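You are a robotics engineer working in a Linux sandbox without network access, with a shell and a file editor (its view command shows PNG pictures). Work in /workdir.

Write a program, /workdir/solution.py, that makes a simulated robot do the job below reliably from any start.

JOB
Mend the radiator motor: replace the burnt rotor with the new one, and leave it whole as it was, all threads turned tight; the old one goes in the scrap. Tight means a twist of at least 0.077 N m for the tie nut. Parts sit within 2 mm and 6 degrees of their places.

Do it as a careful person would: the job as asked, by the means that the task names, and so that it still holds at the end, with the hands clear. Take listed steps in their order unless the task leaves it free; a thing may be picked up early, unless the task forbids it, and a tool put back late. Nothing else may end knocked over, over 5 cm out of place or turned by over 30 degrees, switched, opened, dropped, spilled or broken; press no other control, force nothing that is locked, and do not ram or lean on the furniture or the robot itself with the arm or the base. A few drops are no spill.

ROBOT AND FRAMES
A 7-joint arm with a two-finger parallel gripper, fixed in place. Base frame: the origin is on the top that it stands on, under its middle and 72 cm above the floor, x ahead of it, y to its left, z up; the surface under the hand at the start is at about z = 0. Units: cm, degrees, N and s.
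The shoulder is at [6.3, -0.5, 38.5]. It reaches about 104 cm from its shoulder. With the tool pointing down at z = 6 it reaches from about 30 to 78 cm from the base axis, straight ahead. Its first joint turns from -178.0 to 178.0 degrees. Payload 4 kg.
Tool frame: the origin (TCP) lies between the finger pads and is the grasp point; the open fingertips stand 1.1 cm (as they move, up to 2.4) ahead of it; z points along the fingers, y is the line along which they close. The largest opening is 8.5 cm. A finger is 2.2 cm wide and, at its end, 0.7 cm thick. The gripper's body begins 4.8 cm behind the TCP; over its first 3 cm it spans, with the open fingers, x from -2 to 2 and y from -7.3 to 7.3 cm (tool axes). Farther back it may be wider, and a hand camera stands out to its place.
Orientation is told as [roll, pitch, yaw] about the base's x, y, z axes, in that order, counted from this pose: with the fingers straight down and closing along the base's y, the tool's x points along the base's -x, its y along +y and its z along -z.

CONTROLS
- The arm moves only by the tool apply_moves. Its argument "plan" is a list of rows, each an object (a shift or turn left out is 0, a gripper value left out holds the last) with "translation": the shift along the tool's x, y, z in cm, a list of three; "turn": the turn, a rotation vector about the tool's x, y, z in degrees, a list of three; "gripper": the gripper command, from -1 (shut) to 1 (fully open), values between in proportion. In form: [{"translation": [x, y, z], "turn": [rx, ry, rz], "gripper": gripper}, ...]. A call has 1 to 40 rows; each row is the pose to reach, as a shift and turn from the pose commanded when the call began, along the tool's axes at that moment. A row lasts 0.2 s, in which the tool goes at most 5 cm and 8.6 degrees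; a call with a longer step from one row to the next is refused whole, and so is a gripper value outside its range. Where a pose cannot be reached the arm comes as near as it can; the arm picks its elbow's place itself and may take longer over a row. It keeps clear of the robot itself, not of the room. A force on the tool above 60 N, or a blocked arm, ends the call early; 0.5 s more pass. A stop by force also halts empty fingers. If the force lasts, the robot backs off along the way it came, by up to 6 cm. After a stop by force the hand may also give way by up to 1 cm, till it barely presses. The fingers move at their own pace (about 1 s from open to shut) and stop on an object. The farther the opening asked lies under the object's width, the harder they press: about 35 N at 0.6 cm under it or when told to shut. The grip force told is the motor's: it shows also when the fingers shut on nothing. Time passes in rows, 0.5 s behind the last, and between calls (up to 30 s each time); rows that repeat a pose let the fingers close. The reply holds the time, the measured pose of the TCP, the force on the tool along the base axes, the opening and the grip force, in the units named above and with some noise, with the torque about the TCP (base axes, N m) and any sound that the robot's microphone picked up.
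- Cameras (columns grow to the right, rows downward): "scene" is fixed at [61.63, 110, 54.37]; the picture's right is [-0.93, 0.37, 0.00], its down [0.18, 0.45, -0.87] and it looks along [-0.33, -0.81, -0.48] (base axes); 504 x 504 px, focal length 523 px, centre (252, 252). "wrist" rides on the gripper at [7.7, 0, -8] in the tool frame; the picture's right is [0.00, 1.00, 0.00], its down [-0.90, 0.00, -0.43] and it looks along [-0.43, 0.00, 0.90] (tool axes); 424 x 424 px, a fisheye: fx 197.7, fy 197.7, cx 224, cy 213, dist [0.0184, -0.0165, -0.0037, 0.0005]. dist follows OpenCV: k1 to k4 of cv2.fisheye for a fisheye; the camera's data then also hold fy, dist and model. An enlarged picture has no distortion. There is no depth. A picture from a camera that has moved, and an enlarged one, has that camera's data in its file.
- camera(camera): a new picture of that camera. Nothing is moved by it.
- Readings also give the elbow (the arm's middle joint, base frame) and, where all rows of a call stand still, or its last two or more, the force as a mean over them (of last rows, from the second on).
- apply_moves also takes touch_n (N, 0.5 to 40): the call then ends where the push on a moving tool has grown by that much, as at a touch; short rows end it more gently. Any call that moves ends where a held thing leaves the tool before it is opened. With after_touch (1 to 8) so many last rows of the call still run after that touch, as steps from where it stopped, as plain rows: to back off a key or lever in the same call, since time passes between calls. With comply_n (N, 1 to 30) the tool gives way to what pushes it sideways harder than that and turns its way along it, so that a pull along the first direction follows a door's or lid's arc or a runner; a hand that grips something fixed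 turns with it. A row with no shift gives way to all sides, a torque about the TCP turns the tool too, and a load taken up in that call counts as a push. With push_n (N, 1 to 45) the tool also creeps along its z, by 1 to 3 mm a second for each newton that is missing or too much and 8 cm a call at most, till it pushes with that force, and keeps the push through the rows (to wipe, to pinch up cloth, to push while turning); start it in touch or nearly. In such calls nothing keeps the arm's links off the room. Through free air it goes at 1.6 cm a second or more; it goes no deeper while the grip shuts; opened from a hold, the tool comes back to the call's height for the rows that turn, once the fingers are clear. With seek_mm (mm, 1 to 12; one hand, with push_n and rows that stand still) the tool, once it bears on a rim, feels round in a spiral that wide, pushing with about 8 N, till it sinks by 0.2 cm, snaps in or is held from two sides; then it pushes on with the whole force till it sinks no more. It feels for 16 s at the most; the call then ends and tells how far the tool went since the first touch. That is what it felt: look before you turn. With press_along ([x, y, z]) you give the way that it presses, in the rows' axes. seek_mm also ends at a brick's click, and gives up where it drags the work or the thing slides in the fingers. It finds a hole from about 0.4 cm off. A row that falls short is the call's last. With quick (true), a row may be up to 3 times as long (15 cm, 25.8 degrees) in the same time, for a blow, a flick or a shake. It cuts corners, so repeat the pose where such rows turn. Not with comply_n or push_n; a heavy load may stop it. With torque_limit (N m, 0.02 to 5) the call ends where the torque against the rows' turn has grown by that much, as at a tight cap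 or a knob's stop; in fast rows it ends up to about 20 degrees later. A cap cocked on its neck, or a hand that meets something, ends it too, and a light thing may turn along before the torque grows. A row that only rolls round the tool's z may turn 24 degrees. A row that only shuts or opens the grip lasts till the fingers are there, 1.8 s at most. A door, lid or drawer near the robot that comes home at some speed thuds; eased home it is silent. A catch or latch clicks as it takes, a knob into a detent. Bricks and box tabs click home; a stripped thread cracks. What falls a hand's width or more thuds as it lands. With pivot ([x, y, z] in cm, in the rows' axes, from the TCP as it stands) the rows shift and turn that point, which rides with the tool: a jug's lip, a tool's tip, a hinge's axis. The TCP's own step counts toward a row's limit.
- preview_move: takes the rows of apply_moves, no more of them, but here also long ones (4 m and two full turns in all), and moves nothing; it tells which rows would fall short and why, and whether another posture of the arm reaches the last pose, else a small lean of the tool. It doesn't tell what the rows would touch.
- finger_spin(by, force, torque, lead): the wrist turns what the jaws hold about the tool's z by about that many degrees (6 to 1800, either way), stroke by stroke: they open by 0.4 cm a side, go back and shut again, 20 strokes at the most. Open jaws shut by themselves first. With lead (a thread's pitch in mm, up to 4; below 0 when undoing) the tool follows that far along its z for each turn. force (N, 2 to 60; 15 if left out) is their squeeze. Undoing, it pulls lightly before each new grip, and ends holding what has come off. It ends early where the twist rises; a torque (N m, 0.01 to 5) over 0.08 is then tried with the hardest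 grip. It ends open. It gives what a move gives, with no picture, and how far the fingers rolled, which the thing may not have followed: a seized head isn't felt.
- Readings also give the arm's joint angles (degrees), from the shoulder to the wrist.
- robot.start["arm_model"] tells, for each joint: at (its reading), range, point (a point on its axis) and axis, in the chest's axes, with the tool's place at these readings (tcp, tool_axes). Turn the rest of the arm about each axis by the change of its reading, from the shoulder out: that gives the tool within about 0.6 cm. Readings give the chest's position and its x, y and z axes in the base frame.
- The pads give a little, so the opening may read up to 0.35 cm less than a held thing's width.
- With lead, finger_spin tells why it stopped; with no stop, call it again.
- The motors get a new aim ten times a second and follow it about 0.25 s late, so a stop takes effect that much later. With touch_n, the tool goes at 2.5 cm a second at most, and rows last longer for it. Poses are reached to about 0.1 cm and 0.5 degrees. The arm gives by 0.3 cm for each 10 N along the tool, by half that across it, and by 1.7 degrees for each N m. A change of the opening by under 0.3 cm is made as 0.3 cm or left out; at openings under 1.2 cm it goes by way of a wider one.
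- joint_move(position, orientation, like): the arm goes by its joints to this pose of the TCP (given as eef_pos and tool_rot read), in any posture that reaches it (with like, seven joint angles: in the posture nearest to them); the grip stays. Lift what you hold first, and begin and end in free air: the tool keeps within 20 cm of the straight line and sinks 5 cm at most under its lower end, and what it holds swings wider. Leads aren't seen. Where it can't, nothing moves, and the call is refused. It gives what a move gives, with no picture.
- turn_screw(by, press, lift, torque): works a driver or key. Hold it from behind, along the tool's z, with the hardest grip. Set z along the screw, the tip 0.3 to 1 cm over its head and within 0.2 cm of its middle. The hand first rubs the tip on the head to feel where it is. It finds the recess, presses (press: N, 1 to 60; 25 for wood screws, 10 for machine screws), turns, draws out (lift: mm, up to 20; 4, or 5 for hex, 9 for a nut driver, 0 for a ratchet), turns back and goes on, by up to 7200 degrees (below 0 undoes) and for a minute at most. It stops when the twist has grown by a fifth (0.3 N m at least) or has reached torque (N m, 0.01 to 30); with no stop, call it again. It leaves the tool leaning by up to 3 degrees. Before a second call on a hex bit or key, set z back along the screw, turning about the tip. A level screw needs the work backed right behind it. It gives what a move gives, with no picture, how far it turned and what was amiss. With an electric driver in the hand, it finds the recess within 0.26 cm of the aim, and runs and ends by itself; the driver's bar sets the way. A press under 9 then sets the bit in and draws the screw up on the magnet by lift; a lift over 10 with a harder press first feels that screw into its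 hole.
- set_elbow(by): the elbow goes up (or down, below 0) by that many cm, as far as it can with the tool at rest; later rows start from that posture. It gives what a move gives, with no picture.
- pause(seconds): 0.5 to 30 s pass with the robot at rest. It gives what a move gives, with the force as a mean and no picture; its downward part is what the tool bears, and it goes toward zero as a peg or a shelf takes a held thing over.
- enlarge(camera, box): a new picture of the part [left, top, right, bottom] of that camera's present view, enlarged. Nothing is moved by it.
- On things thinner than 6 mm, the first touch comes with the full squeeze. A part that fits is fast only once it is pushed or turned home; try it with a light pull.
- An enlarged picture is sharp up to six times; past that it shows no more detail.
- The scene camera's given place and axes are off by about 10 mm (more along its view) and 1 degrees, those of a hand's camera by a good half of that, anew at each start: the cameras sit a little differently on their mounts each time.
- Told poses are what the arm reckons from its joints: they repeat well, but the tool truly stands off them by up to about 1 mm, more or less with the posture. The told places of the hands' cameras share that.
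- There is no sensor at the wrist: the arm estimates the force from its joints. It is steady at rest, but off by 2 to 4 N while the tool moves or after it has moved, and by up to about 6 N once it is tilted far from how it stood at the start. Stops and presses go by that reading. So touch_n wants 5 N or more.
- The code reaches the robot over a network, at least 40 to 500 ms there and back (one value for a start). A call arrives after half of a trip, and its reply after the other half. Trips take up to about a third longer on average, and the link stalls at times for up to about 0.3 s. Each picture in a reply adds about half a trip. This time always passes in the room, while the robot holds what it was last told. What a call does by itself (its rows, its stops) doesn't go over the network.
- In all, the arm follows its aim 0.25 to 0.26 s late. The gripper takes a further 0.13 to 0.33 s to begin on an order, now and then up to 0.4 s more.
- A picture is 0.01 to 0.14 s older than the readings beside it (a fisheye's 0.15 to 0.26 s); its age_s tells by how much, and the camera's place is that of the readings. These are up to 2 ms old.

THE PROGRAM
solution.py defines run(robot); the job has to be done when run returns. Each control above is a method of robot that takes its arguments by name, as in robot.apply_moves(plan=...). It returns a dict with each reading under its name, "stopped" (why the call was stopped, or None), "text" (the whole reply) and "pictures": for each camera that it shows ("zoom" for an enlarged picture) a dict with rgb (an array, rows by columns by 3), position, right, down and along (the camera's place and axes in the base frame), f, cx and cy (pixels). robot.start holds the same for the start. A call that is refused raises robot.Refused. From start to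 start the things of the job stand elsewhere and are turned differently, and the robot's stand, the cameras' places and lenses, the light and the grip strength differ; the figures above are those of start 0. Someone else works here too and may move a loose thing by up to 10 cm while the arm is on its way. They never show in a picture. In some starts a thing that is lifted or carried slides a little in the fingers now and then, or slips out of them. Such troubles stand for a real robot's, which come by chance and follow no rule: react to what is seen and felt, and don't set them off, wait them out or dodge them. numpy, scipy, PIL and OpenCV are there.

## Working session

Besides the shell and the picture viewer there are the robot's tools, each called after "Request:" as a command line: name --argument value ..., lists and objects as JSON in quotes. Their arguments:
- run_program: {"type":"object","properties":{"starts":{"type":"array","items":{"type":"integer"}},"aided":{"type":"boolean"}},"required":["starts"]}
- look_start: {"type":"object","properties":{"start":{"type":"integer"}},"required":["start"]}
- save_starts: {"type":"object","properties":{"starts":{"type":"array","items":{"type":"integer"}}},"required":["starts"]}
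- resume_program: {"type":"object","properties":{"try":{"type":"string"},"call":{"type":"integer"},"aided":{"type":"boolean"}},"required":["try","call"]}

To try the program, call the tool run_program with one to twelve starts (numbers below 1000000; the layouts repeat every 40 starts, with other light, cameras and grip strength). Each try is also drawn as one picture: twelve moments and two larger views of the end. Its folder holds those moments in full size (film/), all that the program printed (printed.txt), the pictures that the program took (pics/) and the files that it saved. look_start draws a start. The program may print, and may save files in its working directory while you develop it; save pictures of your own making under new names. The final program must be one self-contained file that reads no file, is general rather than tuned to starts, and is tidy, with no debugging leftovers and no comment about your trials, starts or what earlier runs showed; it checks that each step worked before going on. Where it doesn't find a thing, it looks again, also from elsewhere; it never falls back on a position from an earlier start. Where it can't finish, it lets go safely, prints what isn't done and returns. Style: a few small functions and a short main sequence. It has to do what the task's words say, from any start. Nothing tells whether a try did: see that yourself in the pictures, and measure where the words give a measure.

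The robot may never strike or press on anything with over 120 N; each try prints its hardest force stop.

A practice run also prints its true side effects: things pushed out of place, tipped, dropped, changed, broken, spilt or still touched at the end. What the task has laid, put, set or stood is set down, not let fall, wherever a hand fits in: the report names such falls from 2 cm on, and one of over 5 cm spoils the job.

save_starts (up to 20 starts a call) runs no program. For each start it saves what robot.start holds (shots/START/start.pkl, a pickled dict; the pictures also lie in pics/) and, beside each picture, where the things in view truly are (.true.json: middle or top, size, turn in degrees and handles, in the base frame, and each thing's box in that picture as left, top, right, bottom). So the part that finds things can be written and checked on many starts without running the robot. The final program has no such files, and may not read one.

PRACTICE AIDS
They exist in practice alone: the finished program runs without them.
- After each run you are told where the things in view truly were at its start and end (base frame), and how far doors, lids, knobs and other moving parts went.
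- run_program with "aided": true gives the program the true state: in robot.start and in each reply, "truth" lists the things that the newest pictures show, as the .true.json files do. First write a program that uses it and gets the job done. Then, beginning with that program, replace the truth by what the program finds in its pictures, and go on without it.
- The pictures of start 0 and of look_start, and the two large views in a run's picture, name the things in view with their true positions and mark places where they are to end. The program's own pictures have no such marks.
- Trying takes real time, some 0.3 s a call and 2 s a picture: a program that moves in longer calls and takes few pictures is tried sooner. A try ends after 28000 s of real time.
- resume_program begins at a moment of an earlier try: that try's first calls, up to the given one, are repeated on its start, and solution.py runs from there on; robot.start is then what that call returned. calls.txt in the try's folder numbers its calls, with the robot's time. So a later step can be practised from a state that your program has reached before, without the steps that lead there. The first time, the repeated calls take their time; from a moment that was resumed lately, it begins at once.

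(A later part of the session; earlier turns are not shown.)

Request:
run_program --starts '[2,9,27,14,1,11,12,15,17,18,19,21]' --aided true

```text
start 2: the program ran to its end; ended at 1639 s after 589 calls; force stops 0; side effects: none; picture: runs/024_start2/film.png
truly, at the start (base frame, cm): new rotor middle [70.9, -34.4, 5.5], turned 138.0 degrees; brush plate middle [52.3, -19.8, 10.1], turned 135.0 degrees; end cover middle [52.3, -19.8, 11.7], turned 135.0 degrees; tie nut middle [56.4, -23.8, 12.8], turned 135.0 degrees; tie nut middle [48.3, -15.8, 12.8], turned 135.0 degrees; scrap top [38.2, 0.0, 0.4], turned 135.0 degrees; leaflet middle [36.6, -49.3, 13.3], turned 123.0 degrees; old pulley middle [70.9, -34.4, 1.7], turned 138.0 degrees; scrap tray middle [38.2, 0.0, 2.0], turned 135.0 degrees; old pulley middle [21.2, -12.7, 1.7], turned 135.0 degrees
truly, at the end (base frame, cm): brush plate middle [52.3, -19.8, 10.1], turned 135.0 degrees; end cover middle [52.3, -19.8, 11.6], turned 135.0 degrees; tie nut middle [56.4, -23.8, 12.8], turned -75.0 degrees; tie nut middle [48.3, -15.8, 12.8], turned -86.0 degrees; burnt rotor middle [37.2, -0.3, 4.0], turned 134.0 degrees; scrap top [38.2, 0.0, 0.4], turned 135.0 degrees; old pulley middle [70.9, -34.4, 1.7], turned 138.0 degrees; leaflet middle [36.6, -49.3, 13.3], turned 123.0 degrees; scrap tray middle [38.2, 0.0, 2.0], turned 135.0 degrees; old pulley middle [21.2, -12.7, 1.7], turned 135.0 degrees
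[932s #357] fit: the spacer has left the fingers
[953s #366] fit: the hand can't get at the spacer
[1638s #589] The motor is mended.

start 9: the program ran to its end; ended at 1805 s after 940 calls; force stops 0; side effects: none; picture: runs/024_start9/film.png
truly, at the start (base frame, cm): new rotor middle [32.1, 19.2, 5.5], turned 64.0 degrees; brush plate middle [43.8, 32.5, 10.1], turned 45.0 degrees; end cover middle [43.8, 32.5, 11.7], turned 45.0 degrees; tie nut middle [39.8, 28.5, 12.8], turned 45.0 degrees; tie nut middle [47.9, 36.6, 12.8], turned 45.0 degrees; scrap top [63.6, 46.7, 0.4], turned 45.0 degrees; leaflet middle [18.6, 42.9, 13.3], turned 30.0 degrees; old pulley middle [32.1, 19.2, 1.7], turned 64.0 degrees
truly, at the end (base frame, cm): brush plate middle [43.8, 32.6, 10.1], turned 45.0 degrees; end cover middle [43.8, 32.5, 11.7], turned 45.0 degrees; tie nut middle [49.0, 49.1, 0.5], turned 104.0 degrees; tie nut middle [55.9, 40.9, 0.6], turned 22.0 degrees; burnt rotor middle [62.2, 46.5, 4.0], turned 120.0 degrees; scrap top [65.2, 48.5, 0.4], turned 45.0 degrees; scrap tray middle [65.2, 48.5, 2.0], turned 45.0 degrees; old pulley middle [50.9, 63.6, 1.7], turned 45.0 degrees; old pulley middle [32.1, 19.2, 1.7], turned 64.0 degrees; leaflet middle [18.8, 43.2, 13.3], turned 29.0 degrees
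[1335s #631] screw_on: the arm did not reach its goal (stopped in row 2: the held thing left the tool; the commanded pose is now the measured one)
[1474s #699] LEANT move<lower<set_aside ['the forearm leant on something, up to 5 N']
[1588s #775] screw_on: the hand met something on its way
[1761s #916] screw_on: the hand met something on its way
[1782s #927] screw_on: the hand met something on its way
[1802s #938] screw_on: the hand met something on its way
[1805s #940] Not done: screw_on first tie nut, screw_on second tie nut

start 27: the program ran to its end; ended at 1084 s after 564 calls; force stops 0; side effects: none; picture: runs/024_start27/film.png
truly, at the start (base frame, cm): new rotor middle [35.4, 19.4, 5.5], turned 108.0 degrees; brush plate middle [33.0, 39.0, 10.1], turned 90.0 degrees; end cover middle [33.0, 39.0, 11.7], turned 90.0 degrees; tie nut middle [33.0, 33.3, 12.8], turned 90.0 degrees; tie nut middle [33.0, 44.7, 12.8], turned 90.0 degrees; scrap top [37.0, 63.0, 0.4], turned 90.0 degrees; leaflet middle [8.9, 36.3, 13.3], turned 92.0 degrees; old pulley middle [16.0, 66.0, 1.7], turned 90.0 degrees
truly, at the end (base frame, cm): new rotor middle [33.0, 39.0, 7.1], turned 98.0 degrees; brush plate middle [33.0, 38.9, 10.1], turned 90.0 degrees; white spacer middle [23.6, 59.7, 0.5], turned 88.0 degrees; end cover middle [45.5, 26.6, 2.1], turned 90.0 degrees; tie nut middle [28.6, 25.4, 0.5], turned 90.0 degrees; tie nut middle [26.1, 51.8, 0.5], turned -41.0 degrees; burnt rotor middle [38.2, 63.1, 4.0], turned 118.0 degrees; scrap top [37.0, 63.0, 0.4], turned 90.0 degrees; leaflet middle [8.9, 36.3, 13.3], turned 92.0 degrees; old pulley middle [35.4, 19.4, 1.7], turned 108.0 degrees; scrap tray middle [37.0, 63.0, 2.0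], turned 90.0 degrees; old pulley middle [16.0, 66.0, 1.7], turned 90.0 degrees
[920s #386] fit: the fingers did not close on the spacer
[955s #430] fit: the hand met something on its way
[996s #474] fit: the hand met something on its way
[1041s #518] fit: the hand met something on its way
[1081s #562] fit: the hand met something on its way
[1084s #564] Not done: fit spacer, fit end cover, screw_on first tie nut, screw_on second tie nut

start 14: the program ran to its end; ended at 1509 s after 548 calls; force stops 0; side effects: none; picture: runs/024_start14/film.png
truly, at the start (base frame, cm): new rotor middle [34.7, 23.3, 5.5], turned 65.0 degrees; brush plate middle [33.0, 44.0, 10.1], turned 90.0 degrees; end cover middle [33.0, 44.0, 11.7], turned 90.0 degrees; tie nut middle [33.0, 38.3, 12.8], turned 90.0 degrees; tie nut middle [33.0, 49.7, 12.8], turned 90.0 degrees; scrap top [37.0, 68.0, 0.4], turned 90.0 degrees; old pulley middle [34.7, 23.3, 1.7], turned 65.0 degrees
truly, at the end (base frame, cm): brush plate middle [33.0, 44.0, 10.1], turned 90.0 degrees; end cover middle [33.1, 43.9, 11.6], turned 90.0 degrees; tie nut middle [33.0, 38.3, 12.8], turned 4.0 degrees; tie nut middle [33.0, 49.7, 12.8], turned -5.0 degrees; burnt rotor middle [37.6, 68.8, 4.0], turned 135.0 degrees; scrap top [37.0, 68.0, 0.4], turned 90.0 degrees; old pulley middle [34.7, 23.3, 1.7], turned 65.0 degrees; scrap tray middle [37.0, 68.0, 2.0], turned 90.0 degrees; leaflet middle [-5.0, 44.8, 13.3], turned 87.0 degrees; old pulley middle [16.0, 71.0, 1.7], turned 90.0 degrees
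[1178s #435] screw_on: the fingers did not close on the second tie nut
[1509s #548] The motor is mended.

start 1: the program ran to its end; ended at 1624 s after 744 calls; force stops 0; side effects: none; picture: runs/024_start1/film.png
truly, at the start (base frame, cm): new rotor middle [28.0, 29.0, 5.5], turned 125.0 degrees; brush plate middle [28.0, 54.0, 10.1], turned 90.0 degrees; end cover middle [28.0, 54.0, 11.7], turned 90.0 degrees; tie nut middle [28.0, 48.3, 12.8], turned 90.0 degrees; tie nut middle [28.0, 59.7, 12.8], turned 90.0 degrees; scrap top [32.0, 78.0, 0.4], turned 90.0 degrees; old pulley middle [28.0, 29.0, 1.7], turned 125.0 degrees; leaflet middle [-8.7, 44.2, 13.3], turned 92.0 degrees
truly, at the end (base frame, cm): brush plate middle [28.0, 53.9, 10.1], turned 90.0 degrees; end cover middle [28.1, 54.0, 11.7], turned 90.0 degrees; tie nut middle [39.3, 50.1, 0.5], turned 59.0 degrees; tie nut middle [35.5, 19.0, 0.5], turned 43.0 degrees; burnt rotor middle [31.2, 74.2, 4.0], turned 158.0 degrees; scrap top [32.1, 78.0, 0.4], turned 90.0 degrees; old pulley middle [28.0, 29.0, 1.7], turned 125.0 degrees
 on something, up to 45 N']
[1593s #732] screw_on: the arm did not reach its goal (stopped in row 2: the arm was blocked (forearm on something outside); the commanded pose is now the measured one)
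[1593s #732] screw_on: there is no room on the bench for the brush plate
[1593s #732] <lambda>: there is no room on the bench for the end cover
[1593s #732] <lambda>: there is no room on the bench for the end cover
[1593s #732] <lambda>: there is no room on the bench for the end cover
[1593s #732] <lambda>: there is no room on the bench for the end cover
[1593s #732] <lambda>: there is no room on the bench for the end cover
[1596s #733] LEANT move<clear_away ['the forearm leant on something, up to 74 N']
[1596s #733] clear_away: the arm did not reach its goal (stopped in row 6: the arm was blocked (forearm on something outside); the commanded pose is now the measured one)
[1596s #733] <lambda>: there is no room on the bench for the end cover
[1596s #733] <lambda>: there is no room on the bench for the end cover
[1596s #733] <lambda>: there is no room on the bench for the end cover
[1596s #733] <lambda>: there is no room on the bench for the end cover
[1596s #733] <lambda>: there is no room on the bench for the end cover
[1599s #734] LEANT move<clear_away ['the forearm leant on something, up to 65 N']
[1599s #734] clear_away: the arm did not reach its goal (stopped in row 6: the arm was blocked (forearm on something outside); the commanded pose is now the measured one)
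[1599s #734] <lambda>: there is no room on the bench for the end cover
[1599s #734] <lambda>: there is no room on the bench for the end cover
[1599s #734] <lambda>: there is no room on the bench for the end cover
[1599s #734] <lambda>: there is no room on the bench for the end cover
[1599s #734] <lambda>: there is no room on the bench for the end cover
[1606s #735] LEANT move<clear_away ['the forearm leant on something, up to 38 N']
[1608s #736] LEANT grip<let_go<clear_away ['the forearm leant on something, up to 34 N']
[1609s #737] LEANT move<let_go<clear_away ['the forearm leant on something, up to 66 N']
[1609s #737] clear_away: the arm did not reach its goal (stopped in row 4: the arm was blocked (forearm on something outside); the commanded pose is now the measured one)
[1611s #738] LEANT grip ['the forearm leant on something, up to 10 N']
[1614s #739] LEANT move<rise<clear_away ['the forearm leant on something, up to 8 N']
[1624s #744] Not done: screw_on first tie nut, screw_on second tie nut

start 11: the program ran to its end; ended at 1500 s after 481 calls; force stops 0; side effects: none; picture: runs/024_start11/film.png
truly, at the start (base frame, cm): new rotor middle [70.9, -26.4, 5.5], turned 149.0 degrees; brush plate middle [52.3, -19.8, 10.1], turned 135.0 degrees; end cover middle [52.3, -19.8, 11.7], turned 135.0 degrees; tie nut middle [56.4, -23.8, 12.8], turned 135.0 degrees; tie nut middle [48.3, -15.8, 12.8], turned 135.0 degrees; scrap top [38.2, 0.0, 0.4], turned 135.0 degrees; leaflet middle [36.7, -47.5, 13.3], turned 148.0 degrees; old pulley middle [70.9, -26.4, 1.7], turned 149.0 degrees; scrap tray middle [38.2, 0.0, 2.0], turned 135.0 degrees; old pulley middle [21.2, -12.7, 1.7], turned 135.0 degrees
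truly, at the end (base frame, cm): brush plate middle [52.4, -19.8, 10.1], turned 135.0 degrees; end cover middle [52.3, -19.8, 11.6], turned 135.0 degrees; tie nut middle [56.4, -23.8, 12.8], turned -71.0 degrees; tie nut middle [48.3, -15.8, 12.8], turned 100.0 degrees; burnt rotor middle [37.9, -1.2, 4.0], turned 136.0 degrees; scrap top [38.2, 0.0, 0.4], turned 135.0 degrees; old pulley middle [70.9, -26.4, 1.7], turned 149.0 degrees; leaflet middle [36.7, -47.5, 13.3], turned 148.0 degrees; scrap tray middle [38.2, 0.0, 2.0], turned 135.0 degrees; old pulley middle [21.2, -12.7, 1.7], turned 135.0 degrees
[707s #187] park: the brush plate has left the fingers
[1500s #481] The motor is mended.

start 12: the program ran to its end; ended at 1553 s after 490 calls; force stops 0; side effects: none; picture: runs/024_start12/film.png
truly, at the start (base frame, cm): new rotor middle [74.1, 21.2, 5.5], turned -155.0 degrees; brush plate middle [51.0, 23.0, 10.1], turned 180.0 degrees; end cover middle [51.0, 23.0, 11.7], turned 180.0 degrees; tie nut middle [56.7, 23.0, 12.8], turned 180.0 degrees; tie nut middle [45.3, 23.0, 12.8], turned 180.0 degrees; scrap top [27.0, 27.0, 0.4], turned 180.0 degrees; scrap tray middle [27.0, 27.0, 2.0], turned 180.0 degrees
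truly, at the end (base frame, cm): brush plate middle [51.0, 23.0, 10.1], turned 180.0 degrees; end cover middle [51.0, 23.0, 11.6], turned 180.0 degrees; tie nut middle [56.7, 23.0, 12.8], turned 92.0 degrees; tie nut middle [45.3, 23.0, 12.8], turned -154.0 degrees; burnt rotor middle [26.5, 28.3, 4.2], turned -177.0 degrees; scrap top [27.0, 27.0, 0.4], turned 180.0 degrees; old pulley middle [74.1, 21.2, 1.7], turned -155.0 degrees; leaflet middle [58.5, -4.0, 13.3], turned 170.0 degrees; scrap tray middle [27.0, 27.0, 2.0], turned 180.0 degrees; old pulley middle [24.0, 6.0, 1.7], turned 180.0 degrees
[960s #348] fit: the end cover has left the fingers
[1553s #490] The motor is mended.

start 15: the program ran to its end; ended at 1467 s after 476 calls; force stops 0; side effects: none; picture: runs/024_start15/film.png
truly, at the start (base frame, cm): new rotor middle [33.3, 25.4, 5.5], turned 121.0 degrees; brush plate middle [33.0, 44.0, 10.1], turned 90.0 degrees; end cover middle [33.0, 44.0, 11.7], turned 90.0 degrees; tie nut middle [33.0, 38.3, 12.8], turned 90.0 degrees; tie nut middle [33.0, 49.7, 12.8], turned 90.0 degrees; scrap top [37.0, 68.0, 0.4], turned 90.0 degrees; leaflet middle [6.9, 39.7, 13.3], turned 110.0 degrees
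truly, at the end (base frame, cm): brush plate middle [32.9, 44.0, 10.1], turned 90.0 degrees; end cover middle [33.0, 43.9, 11.6], turned 90.0 degrees; tie nut middle [33.0, 38.3, 12.8], turned -177.0 degrees; tie nut middle [33.0, 49.7, 12.8], turned -4.0 degrees; burnt rotor middle [37.8, 68.4, 4.0], turned 121.0 degrees; scrap top [37.0, 68.0, 0.4], turned 90.0 degrees; old pulley middle [33.3, 25.4, 1.7], turned 121.0 degrees; leaflet middle [6.9, 39.7, 13.3], turned 110.0 degrees; scrap tray middle [37.0, 68.0, 2.0], turned 90.0 degrees; old pulley middle [16.0, 71.0, 1.7], turned 90.0 degrees
[1467s #476] The motor is mended.

start 17: the program ran to its end; ended at 1620 s after 553 calls; force stops 0; side effects: none; picture: runs/024_start17/film.png
truly, at the start (base frame, cm): new rotor middle [33.4, 26.1, 5.5], turned 107.0 degrees; brush plate middle [28.0, 49.0, 10.1], turned 90.0 degrees; end cover middle [28.0, 49.0, 11.7], turned 90.0 degrees; tie nut middle [28.0, 43.3, 12.8], turned 90.0 degrees; tie nut middle [28.0, 54.7, 12.8], turned 90.0 degrees; scrap top [32.0, 73.0, 0.4], turned 90.0 degrees; old pulley middle [33.4, 26.1, 1.7], turned 107.0 degrees
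truly, at the end (base frame, cm): brush plate middle [28.0, 49.1, 10.1], turned 90.0 degrees; end cover middle [28.0, 49.1, 11.6], turned 90.0 degrees; tie nut middle [28.0, 43.3, 12.8], turned -59.0 degrees; tie nut middle [28.0, 54.7, 12.8], turned -1.0 degrees; burnt rotor middle [32.8, 73.2, 4.0], turned 134.0 degrees; scrap top [32.0, 73.0, 0.4], turned 90.0 degrees; leaflet middle [2.2, 46.7, 13.3], turned 82.0 degrees; old pulley middle [33.4, 26.1, 1.7], turned 107.0 degrees; scrap tray middle [32.0, 73.0, 2.0], turned 90.0 degrees; old pulley middle [11.0, 76.0, 1.7], turned 90.0 degrees
[1620s #553] The motor is mended.

start 18: the program ran to its end; ended at 829 s after 386 calls; force stops 0; side effects: none; picture: runs/024_start18/film.png
truly, at the start (base frame, cm): new rotor middle [24.3, 35.8, 5.5], turned 72.0 degrees; brush plate middle [23.0, 54.0, 10.1], turned 90.0 degrees; end cover middle [23.0, 54.0, 11.7], turned 90.0 degrees; tie nut middle [23.0, 48.3, 12.8], turned 90.0 degrees; tie nut middle [23.0, 59.7, 12.8], turned 90.0 degrees; scrap top [27.0, 78.0, 0.4], turned 90.0 degrees; old pulley middle [24.3, 35.8, 1.7], turned 72.0 degrees
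truly, at the end (base frame, cm): new rotor middle [24.3, 35.8, 5.5], turned 72.0 degrees; brush plate middle [23.0, 54.0, 10.1], turned 90.0 degrees; white spacer middle [12.1, 36.4, 0.5], turned 96.0 degrees; end cover middle [35.5, 41.7, 2.1], turned 90.0 degrees; tie nut middle [31.9, 24.9, 0.5], turned 29.0 degrees; tie nut middle [12.7, 33.2, 0.5], turned 79.0 degrees; burnt rotor middle [23.0, 54.0, 7.1], turned 90.0 degrees; scrap top [27.0, 78.0, 0.4], turned 90.0 degrees; old pulley middle [24.3, 35.8, 1.7], turned 72.0 degrees; leaflet middle [-2.0, 48.9, 13.3], turned 72.0 degrees; scrap tray middle [27.0, 78.0, 2.0], turned 90.0 degrees; old pulley middle [6.0, 81.0, 1.7], turned 90.0 degrees
[668s #212] park: the hand met something on its way
[704s #255] park: the hand met something on its way
[744s #298] park: the hand met something on its way
[786s #341] park: the hand met something on its way
[826s #384] park: the hand met something on its way
[829s #386] Not done: park spacer, park brush plate, scrap burnt rotor, fit new rotor, fit brush plate, fit spacer, fit end cover, screw_on first tie nut, screw_on second tie nut

start 19: the program ran to its end; ended at 1448 s after 476 calls; force stops 0; side effects: none; picture: runs/024_start19/film.png
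truly, at the start (base frame, cm): new rotor middle [32.9, 18.3, 5.5], turned 59.0 degrees; brush plate middle [43.8, 32.5, 10.1], turned 45.0 degrees; end cover middle [43.8, 32.5, 11.7], turned 45.0 degrees; tie nut middle [39.8, 28.5, 12.8], turned 45.0 degrees; tie nut middle [47.9, 36.6, 12.8], turned 45.0 degrees; scrap top [63.6, 46.7, 0.4], turned 45.0 degrees; old pulley middle [32.9, 18.3, 1.7], turned 59.0 degrees
truly, at the end (base frame, cm): brush plate middle [43.9, 32.6, 10.1], turned 45.0 degrees; end cover middle [43.8, 32.5, 11.6], turned 45.0 degrees; tie nut middle [39.8, 28.5, 12.8], turned 80.0 degrees; tie nut middle [47.9, 36.6, 12.8], turned 74.0 degrees; burnt rotor middle [64.4, 46.5, 4.0], turned 118.0 degrees; scrap top [63.6, 46.7, 0.4], turned 45.0 degrees; old pulley middle [32.9, 18.3, 1.7], turned 59.0 degrees; leaflet middle [20.4, 47.5, 13.3], turned 36.0 degrees; scrap tray middle [63.6, 46.7, 2.0], turned 45.0 degrees; old pulley middle [50.9, 63.6, 1.7], turned 45.0 degrees
[1448s #476] The motor is mended.

start 21: the program ran to its end; ended at 1417 s after 473 calls; force stops 0; side effects: none; picture: runs/024_start21/film.png
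truly, at the start (base frame, cm): new rotor middle [21.0, 23.1, 5.5], turned 107.0 degrees; brush plate middle [28.0, 44.0, 10.1], turned 90.0 degrees; end cover middle [28.0, 44.0, 11.7], turned 90.0 degrees; tie nut middle [28.0, 38.3, 12.8], turned 90.0 degrees; tie nut middle [28.0, 49.7, 12.8], turned 90.0 degrees; scrap top [32.0, 68.0, 0.4], turned 90.0 degrees; old pulley middle [21.0, 23.1, 1.7], turned 107.0 degrees; leaflet middle [-0.4, 43.7, 13.3], turned 83.0 degrees
truly, at the end (base frame, cm): brush plate middle [28.0, 44.0, 10.1], turned 90.0 degrees; end cover middle [28.0, 44.1, 11.6], turned 90.0 degrees; tie nut middle [28.0, 38.3, 12.8], turned 7.0 degrees; tie nut middle [28.0, 49.7, 12.8], turned -2.0 degrees; burnt rotor middle [32.5, 68.8, 4.0], turned 120.0 degrees; scrap top [32.0, 68.0, 0.4], turned 90.0 degrees; old pulley middle [21.0, 23.1, 1.7], turned 107.0 degrees; leaflet middle [-0.4, 43.7, 13.3], turned 83.0 degrees; scrap tray middle [32.0, 68.0, 2.0], turned 90.0 degrees; old pulley middle [11.0, 71.0, 1.7], turned 90.0 degrees
[1417s #473] The motor is mended.
```

```bash
cd /workdir && ls && wc -l src/*.py && cat build.sh lg.sh
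```

```text
build.sh
dat.py
dev.py
devdrop.py
devexp.py
e1.py
e10.py
e2.py
e3.py
e4.py
e5.py
e6.py
e7.py
e8.py
e9.py
ed.py
lay.py
lg.sh
lib0.py
lost.pkl
m0.npy
mont.py
mounts13.pkl
pics
pr.sh
rec.py
rect.py
runs
shots
solution.py
src
src_016
src_old
start0
t1.py
t10.py
t11.py
t12.py
t13.py
t14.py
t15.py
t16.py
t17.py
t18.py
t19.py
t2.py
t20.py
t21.py
t22.py
t3.py
t4.py
t5.py
t6.py
t7.py
t8.py
t9.py
v
vis.py
x1.py
x2.py
  133 src/a_head.py
   75 src/b_parts.py
  158 src/c_view.py
  201 src/d_hand.py
  115 src/e_bench.py
  207 src/f_find.py
  231 src/g_job.py
 1120 total
# usage: build.sh [dev] [extra python line]
cat src/[a-z]_*.py > solution.py
if [ "$1" = dev ]; then cat dev.py >> solution.py; echo "$2" >> solution.py; fi
python -c "import solution" && rm -f log.txt; wc -l solution.py
# lg.sh run from to [width] : compact log
awk "/$2/,/$3/" runs/$1/log.txt | sed -e "s/ *joints allow.*//" -e 's/apply_ move<//' -e 's/apply_ //' -e 's/measure<//' | grep -v "${5:-^#[0-9]* [0-9]*s \(rise\|grip<hover\|joint_\|fly\|settle\)}" | cut -c1-${4:-130}
```

```bash
cd /workdir && cat src/a_head.py src/b_parts.py src/d_hand.py
```

```text
"""Replaces the burnt rotor of the radiator motor.

Everything is found by fitting outlines to the edges in the hand camera's pictures. A part's frame
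stands at the middle of its foot, z up. The motor's frame stands on the bench, x along its studs.
The hand's frame is the tool's turned over, so that its z points up too. Units: cm and degrees.
"""
from dataclasses import dataclass
from functools import cached_property
from itertools import chain, product

import cv2
import numpy as np
from scipy import ndimage
from scipy.optimize import least_squares
from scipy.spatial.transform import Rotation

UP = np.array([0.0, 0.0, 1.0])


class Trouble(Exception):
    """A step did not go as it should."""


# ---------------------------------------------------------------- geometry

def wrap(angle, period=360.0):
    return (angle + period / 2) % period - period / 2


def heading(yaw):
    return np.array([np.cos(np.radians(yaw)), np.sin(np.radians(yaw)), 0.0])


def bearing(vector):
    return float(np.degrees(np.arctan2(vector[1], vector[0])))


def turned(vector):
    """The rotation matrix of a rotation vector."""
    return Rotation.from_rotvec(vector, degrees=True).as_matrix()


def turn_of(matrix):
    return Rotation.from_matrix(matrix).as_rotvec(degrees=True)


def apart(a, b):
    """The level distance between points."""
    return np.linalg.norm((np.asarray(a) - b)[..., :2], axis=-1)


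class Pose:
    """A place and three axes: the columns of a matrix, or just a yaw."""

    def __init__(self, place, axes=0.0):
        self.place = np.array(place, float)
        self.axes = turned(UP * axes) if np.isscalar(axes) else np.array(axes, float)

    def __matmul__(self, other):
        if isinstance(other, Pose):
            return Pose(self @ other.place, self.axes @ other.axes)
        return np.asarray(other, float) @ self.axes.T + self.place

    def inverse(self):
        return Pose(-self.place @ self.axes, self.axes.T)

    def shifted(self, by):
        return Pose(self.place + by, self.axes)

    def at_height(self, z):
        return self.shifted(UP * (z - self.z))

    def nudged(self, step):
        """Shifted by step[:3] and turned by step[3:], in its own axes."""
        return self @ Pose(step[:3], turned(step[3:]))

    @property
    def z(self):
        return float(self.place[2])

    @property
    def yaw(self):
        return bearing(self.axes[:, 0])

    @property
    def tilt(self):
        return float(np.degrees(np.arccos(np.clip(self.axes[2, 2], -1, 1))))


def spin(yaw):
    return Pose([0, 0, 0], yaw)


def lean(angle):
    """A turn about y; above 0 it tips the z axis toward x."""
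    return Pose([0, 0, 0], turned([0, angle, 0]))


# An outline holds the edges of a thing, a row for each point on them: the point, the way that the
# edge runs there, and the side from which it shows.

def circle(radius, z, x=0.0, count=40, outward=0.0, upward=1.0):
    a = np.linspace(0, 2 * np.pi, count, endpoint=False)
    c, s, zero = np.cos(a), np.sin(a), np.zeros(count)
    return np.column_stack([x + radius * c, radius * s, zero + z, -s, c, zero, outward * c, outward * s, zero + upward])


def polygon(corners, z, per_side):
    corners, rows = np.array(corners, float), []
    for a, b in zip(corners, np.roll(corners, -1, axis=0)):
        along = (b - a) / np.linalg.norm(b - a)
        rows += [[*(a + (b - a) * t), z, *along, 0, *UP] for t in np.linspace(0.12, 0.88, per_side)]
    return np.array(rows)


def lozenge(radius, ear, reach, z):
    """The rim of a disc with two round ears at x = +-reach, joined by straight flanks."""
    bend = np.arccos((radius - ear) / reach)
    normal = np.r_[np.linspace(0.15, 0.9, 4) * bend, np.full(12, bend),
                   bend + np.linspace(0.1, 0.9, 6) * (np.pi / 2 - bend)]
    c, s = np.cos(normal), np.sin(normal)
    flank = np.r_[np.zeros(4), np.linspace(0.05, 0.95, 12) * reach * np.sin(bend), np.zeros(6)]
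    on_ear = np.arange(len(normal)) < 16
    r = np.where(on_ear, ear, radius)
    x, y = on_ear * reach + r * c - flank * s, r * s + flank * c
    quarter = np.column_stack([x, y, 0 * c + z, -s, c, 0 * c, np.tile(UP, (len(c), 1))])
    return np.vstack([quarter * np.tile([i, j, 1], 3) for i in (1, -1) for j in (1, -1)])


def size_of(outline):
    return float(np.linalg.norm(outline[:, :2], axis=1).max())


# ---------------------------------------------------------------- the things of the job

STUD_X, STUD_TOP = 5.7, 13.3
STUDS = (STUD_X, -STUD_X)
BASE_PLATE = (9.0, 6.5, 0.8)    # half its length, half its width, its height
TRAY_FLOOR, TRAY_RIM = 0.4, 4.0


def ears(z):
    """The rim and the two holes that the cover and the brush plate share."""
    return np.vstack([lozenge(4.6, 0.92, STUD_X, z)] + [circle(0.38, z, x, 12) for x in STUDS])


HEXAGON = polygon([heading(30 + 60 * k)[:2] * 0.693 for k in range(6)], 1.0, 8)
RIBS = [[*heading(30 + 60 * k)[:2] * 0.693, z, *UP, *heading(60 * (k + side))]
        for k in range(6) for side in (0, 1) for z in (0.3, 0.5, 0.7, 0.9)]
NUT_TOP = np.vstack([HEXAGON, circle(0.33, 1.0)])
NUT = np.vstack([NUT_TOP, np.column_stack([HEXAGON[:, :6], np.cross(HEXAGON[:, 3:6], UP)])[::2], RIBS,
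                 circle(0.33, 0.0, upward=-1), circle(0.71, 0.0, upward=-1), circle(0.73, 0.02, outward=1, upward=0)])
COVER = ears(2.7)
SPACER = np.vstack([circle(0.895, 0.98), circle(0.62, 1.0), circle(0.895, 0.02, outward=1, upward=-0.05),
                    circle(0.55, 0.07, outward=-1, upward=-0.5)])
BRUSHES = [polygon([(spin(yaw) @ [x, y, 0])[:2] for x, y in ((1.5, -0.55), (2.72, -0.55), (2.72, 0.55), (1.5, 0.55))],
                   1.6, 3) for yaw in (45, 135, 225, 315)]
PLATE = np.vstack([ears(0.3)] + BRUSHES)
SHAFT = np.vstack([circle(0.36, 11.0), circle(0.5, 10.86)])
ROTOR = np.vstack([SHAFT[::2], circle(1.35, 9.2), circle(3.8, 6.3)])
TRAY = polygon([(8.5, 7), (-8.5, 7), (-8.5, -7), (8.5, -7)], TRAY_RIM, 20)

# Tints are log(red / green) and log(blue / green), counted from the bench's own.
BLUE, RED, BRASS, GREY, BROWN, COPPER = (-0.15, 0.36), (1.1, 0.07), (0.31, -0.33), (0.22, 0.07), (0.68, -0.26), (0.82, -0.6)


@dataclass(eq=False)
class Part:
    name: str
    outline: np.ndarray
    tint: tuple
    period: float           # the turn after which it looks the same; 0 if it is round
    height: float
    seat: tuple             # where its foot comes to rest, in the motor's frame
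    entry: float            # the height of its foot at which it first meets the motor
    grip: float             # the height of the TCP over its foot
    width: float            # between the fingers
    tilts: tuple = (0,)     # the ways in which it is sought on the bench
    pose: Pose = None       # where it was last seen
    held: Pose = None       # where it is in the hand's frame, while the hand has it

    @property
    def radius(self):
        return size_of(self.outline)

    @property
    def middle(self):
        return UP * self.height / 2

    @property
    def small(self):
        return self.radius < 1.0


def motor_parts():
    nuts = [Part(f"{which} tie nut", NUT, BRASS, 60, 1.0, (x, 0, 12.95), STUD_TOP, 2.68, 1.2, (0, 90, -90, 180))
            for which, x in zip(("first", "second"), STUDS)]
    cover = Part("end cover", COVER, GREY, 180, 4.2, (0, 0, 9.6), STUD_TOP, 5.3, 3.0)
    spacer = Part("spacer", SPACER, GREY, 0, 1.0, (0, 0, 10.8), 12.6, 2.68, 1.8, (0, 90, -90))
    plate = Part("brush plate", PLATE, BROWN, 180, 1.6, (0, 0, 9.3), STUD_TOP, 2.65, 5.4)
    rotors = [Part(f"{which} rotor", ROTOR, tint, 0, 11.0, (0, 0, 1.6), 5.2, 10.2, 2.7)
              for which, tint in (("burnt", GREY), ("new", COPPER))]
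    return [*nuts, cover, spacer, plate, *rotors]


TIGHT_NUT = 12.3    # the height of a nut's foot when it is turned right down


# ---------------------------------------------------------------- the hand

TURNED_OVER = np.diag([-1.0, 1.0, -1.0])
SHOULDER = np.array([6.0, 0.0, 38.5])
UPPER_ARM, FOREARM, WRIST = 42.08, 31.43, 30.96
JOINT_RANGES = np.array([(-172, 172), (-120, 120), (-170, 170), (12, 141), (-170, 170), (-113, 113), (-170, 170)])
FULLY_OPEN = 8.5
CLEAR = 17.5        # the height at which fingertips and carried things cross the bench in a move by the joints
OVER_STUDS = 14.4   # and in a straight move


def posture(pose):
    """The joint angles that give a pose of the hand, with the elbow on top."""
    def corner(a, b, across):
        return np.degrees(np.arccos(np.clip((a * a + b * b - across * across) / (2 * a * b), -1, 1)))

    wrist = pose @ (UP * WRIST) - SHOULDER
    span = np.linalg.norm(wrist)
    elbow = 180 - corner(UPPER_ARM, FOREARM, span)
    shoulder = np.degrees(np.arccos(wrist[2] / span)) - corner(UPPER_ARM, span, FOREARM)
    forearm = (spin(bearing(wrist)) @ lean(shoulder + elbow)).axes
    a, b, c = Rotation.from_matrix(forearm.T @ pose.axes @ TURNED_OVER).as_euler("ZYZ", degrees=True)
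    if abs(a) > 90:
        a, b, c = wrap(a + 180), -b, c + 180
    return np.array([bearing(wrist), shoulder, 0, elbow, -a, b, wrap(180 - c)])


def strain(pose):
    """For each joint, 0 in the middle of its range and 1 at its end."""
    return np.abs(posture(pose) - JOINT_RANGES.mean(1)) / np.diff(JOINT_RANGES)[:, 0] * 2


def finger_boxes(opening):
    """The spans along x, y and z of the boxes that hold the two fingers."""
    half = opening / 2
    tip = 3.3 - np.sqrt(5.715 ** 2 - (half - 0.62) ** 2)
    boxes = [(1.15, 0.0, 0.75, 0.0, 4.0), (1.2, 0.3, 1.6, 1.8, 6.0), (2.0, 0.0, 3.2, 4.5, 7.0)]
    return [[(-x, x), (side * (half + inner), side * (half + outer)), (tip + low, tip + high)]
            for x, inner, outer, low, high in boxes for side in (1, -1)]


def hand_points(opening):
    """Points that fill the fingers, their links, the things that are mounted on the hand, and the wrist."""
    links = 6.0 + 0.16 * opening
    boxes = finger_boxes(opening) + [[(-2, 2), (-links, links), (5.5, 9)], [(-10.2, -4), (-1.5, 1.5), (7.3, 12.5)],
                                     [(-8.2, -3.5), (-4.9, 4.9), (13, 17)], [(3.5, 5.7), (-1.8, 1.8), (8.2, 12.6)]]
    points = [(x, y, z) for xs, ys, zs in boxes for z in zs
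              for x, y in product(*(np.linspace(a, b, 2 + int(abs(b - a) / 1.7)) for a, b in (xs, ys)))]
    return np.vstack([points] + [circle(4.0 if z < 20 else 4.7, z, count=14)[:, :3] for z in np.arange(9.5, 35, 2)])


class Hand:
    """The robot's hand: `pose` is where it is measured, `aim` where it was told to be."""

    def __init__(self, robot):
        self.robot, self.part, self.mount, self.bench_colour = robot, None, np.zeros(6), None
        self.note(robot.start)
        self.aim = self.first_pose = self.pose

    def note(self, reply):
        """Takes in the readings of a reply, and tells why the call was stopped."""
        self.pose = Pose(reply["eef_pos"], Rotation.from_euler("xyz", reply["tool_rot"], degrees=True).as_matrix())
        self.opening, self.joints = reply["grip_width"], reply["joint angles"]
        if reply["stopped"]:
            self.aim = self.pose
        if self.part and self.opening < self.part.width - 0.45:
            part = self.release()
            part.pose = Pose(part.pose.place, part.pose.yaw).at_height(0)
            raise Trouble(f"the {part.name} has left the fingers")
        return reply["stopped"] or ""

    def release(self):
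        part, self.part = self.part, None
        part.pose, part.held = self.pose @ part.held, None
        return part

    def rows(self, poses):
        ways = [self.aim.inverse() @ pose for pose in poses]
        return [{"translation": (TURNED_OVER @ way.place).tolist(), "turn": (TURNED_OVER @ turn_of(way.axes)).tolist()}
                for way in ways]

    def move(self, goal, step=4.0, touch=None):
        """Goes straight to the goal. With `touch`, tells whether it met something on the way."""
        start, way = self.aim, self.aim.inverse() @ goal
        way = np.r_[way.place, turn_of(way.axes)]
        count = int(np.clip(np.ceil(max(np.linalg.norm(way[:3]) / step, np.linalg.norm(way[3:]) / 8)), 1, 39))
        plan = self.rows([start.nudged(way * min(k / count, 1)) for k in range(1, count + 2)])
        stopped = self.note(self.robot.apply_moves(plan=plan, **({"touch_n": touch} if touch else {})))
        if "as was asked" in stopped:
            line = goal.place - start.place
            self.aim = goal.shifted(line * ((self.pose.place - goal.place) @ line) / (line @ line + 1e-9))
            return True
        if stopped or np.linalg.norm(self.pose.place - goal.place) > 1.0:
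            self.aim = self.pose
            raise Trouble(f"the arm did not reach its goal ({stopped or 'it fell short'})")
        self.aim = goal
        return False

    def approach(self, goal):
        """Goes gently to a goal where it should meet nothing."""
        if self.move(goal, step=0.5, touch=12) or self.pose.z > goal.z + 0.35:
            raise Trouble("the hand met something on its way")

    def route(self, goal, height):
        """The legs of a way up to a height, across and down to the goal; it turns the way that the wrist allows."""
        start, end = (pose.at_height(max(height, pose.z)) for pose in (self.aim, goal))
        roll = posture(end)[6] - self.joints[6]
        turn = roll + wrap(end.yaw - start.yaw - roll)
        shift, tip = end.place - start.place, turn_of(start.axes.T @ turned(-UP * turn) @ end.axes)
        count = int(np.ceil(max(abs(turn) / 50, np.linalg.norm(tip) / 20, np.linalg.norm(shift) / 20)))
        legs = [Pose(start.place + shift * t, turned(UP * turn * t) @ start.axes @ turned(tip * t))
                for t in np.linspace(0, 1, count + 1)]
        return legs[int(start.z == self.aim.z):] + [goal] * (goal.z < end.z)

    def follow(self, legs):
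        """Goes leg by leg. The elbow swings out as the hand turns, so it is put back on top."""
        for leg in legs:
            self.move(leg)
            if abs(self.joints[2]) > 15 and abs(self.joints[6]) < 150:
                self.note(self.robot.set_elbow(by=30))

    def carry(self, goals):
        """Takes the held part just over the studs to the first of the goals that the arm reaches, and tells which."""
        for goal in goals:
            legs = self.route(goal, OVER_STUDS + self.part.grip)
            if not legs or "would fall short" not in self.robot.preview_move(plan=self.rows(legs)):
                self.follow(legs)
                return goal
        raise Trouble(f"the arm finds no way with the {self.part.name}")

    def rise(self):
        """Goes straight up till the fingers and their load are clear of everything, and stops leaning."""
        lowest = CLEAR + (self.part.grip if self.part else 2.4)
        if self.aim.z < lowest - 0.3:
            self.move(self.aim.at_height(lowest))
        if self.aim.tilt > 40:
            self.follow(self.route(Pose(self.aim.place, self.aim.yaw), 0))
        return lowest

    def fly(self, goal):
        """Goes up, across by the joints, and down to the goal."""
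        above = goal.at_height(max(goal.z, self.rise()))
        if strain(above).max() > 1:
            raise Trouble("a place is out of the arm's reach")
        if self.note(self.robot.joint_move(
                position=above.place.tolist(), like=posture(above).tolist(),
                orientation=Rotation.from_matrix(above.axes).as_euler("xyz", degrees=True).tolist())):
            raise Trouble("the arm was stopped on its way")
        self.aim = above
        if goal.z < above.z:
            self.approach(goal)
        else:
            self.move(goal)

    def lower(self, z):
        """Goes straight down till the held part bears; tells by how much the hand is still above the height z."""
        for touch in (6, 8, 11):
            if self.aim.z > z + 1.2:
                self.move(self.aim.at_height(z + 0.8), step=0.45, touch=touch)
            self.move(self.aim.at_height(z - 0.3), step=0.15, touch=touch)
            if self.pose.z < z + 0.15:
                break
        return self.pose.z - z

    def feel_for_hole(self):
        self.note(self.robot.apply_moves(plan=[{}] * 2, push_n=8, seek_mm=3))
        self.aim = self.pose

    def grip(self, opening):
        command = float(np.clip(2 * opening / FULLY_OPEN - 1, -1, 1))
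        self.note(self.robot.apply_moves(plan=[{"gripper": command}] * 2))

    def twist(self, by, **more):
        """Turns a nut along its thread, and tells why that stopped."""
        stopped = self.note(self.robot.finger_spin(by=by, force=25, lead=float(np.sign(by)), **more))
        self.aim = self.pose
        return stopped

    def view(self, picture):
        view = View(picture, self.mount)
        for box in finger_boxes(self.opening):
            view.hide(self.pose @ list(product(*box)))
        return view

    def look(self):
        view = self.view(self.robot.camera(camera="wrist")["pictures"]["wrist"])
        self.bench_colour = view.bench_colour
        return view

    def zoom(self, point, radius):
        """An enlarged picture of what lies within `radius` of the point."""
        wide = View(self.robot.start["pictures"]["wrist"], self.mount)
        point = self.first_pose @ (self.pose.inverse() @ point)
        size = wide.rgb.shape[0]
        half = int(np.clip(radius / wide.pixel_size(point), size / 12, size / 3))
        u, v = np.clip(wide.pixels(point), half, size - half).astype(int).tolist()
        view = self.view(self.robot.enlarge(camera="wrist", box=[u - half, v - half, u + half, v + half])["pictures"]["zoom"])
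        view.bench_colour = self.bench_colour
        return view
```

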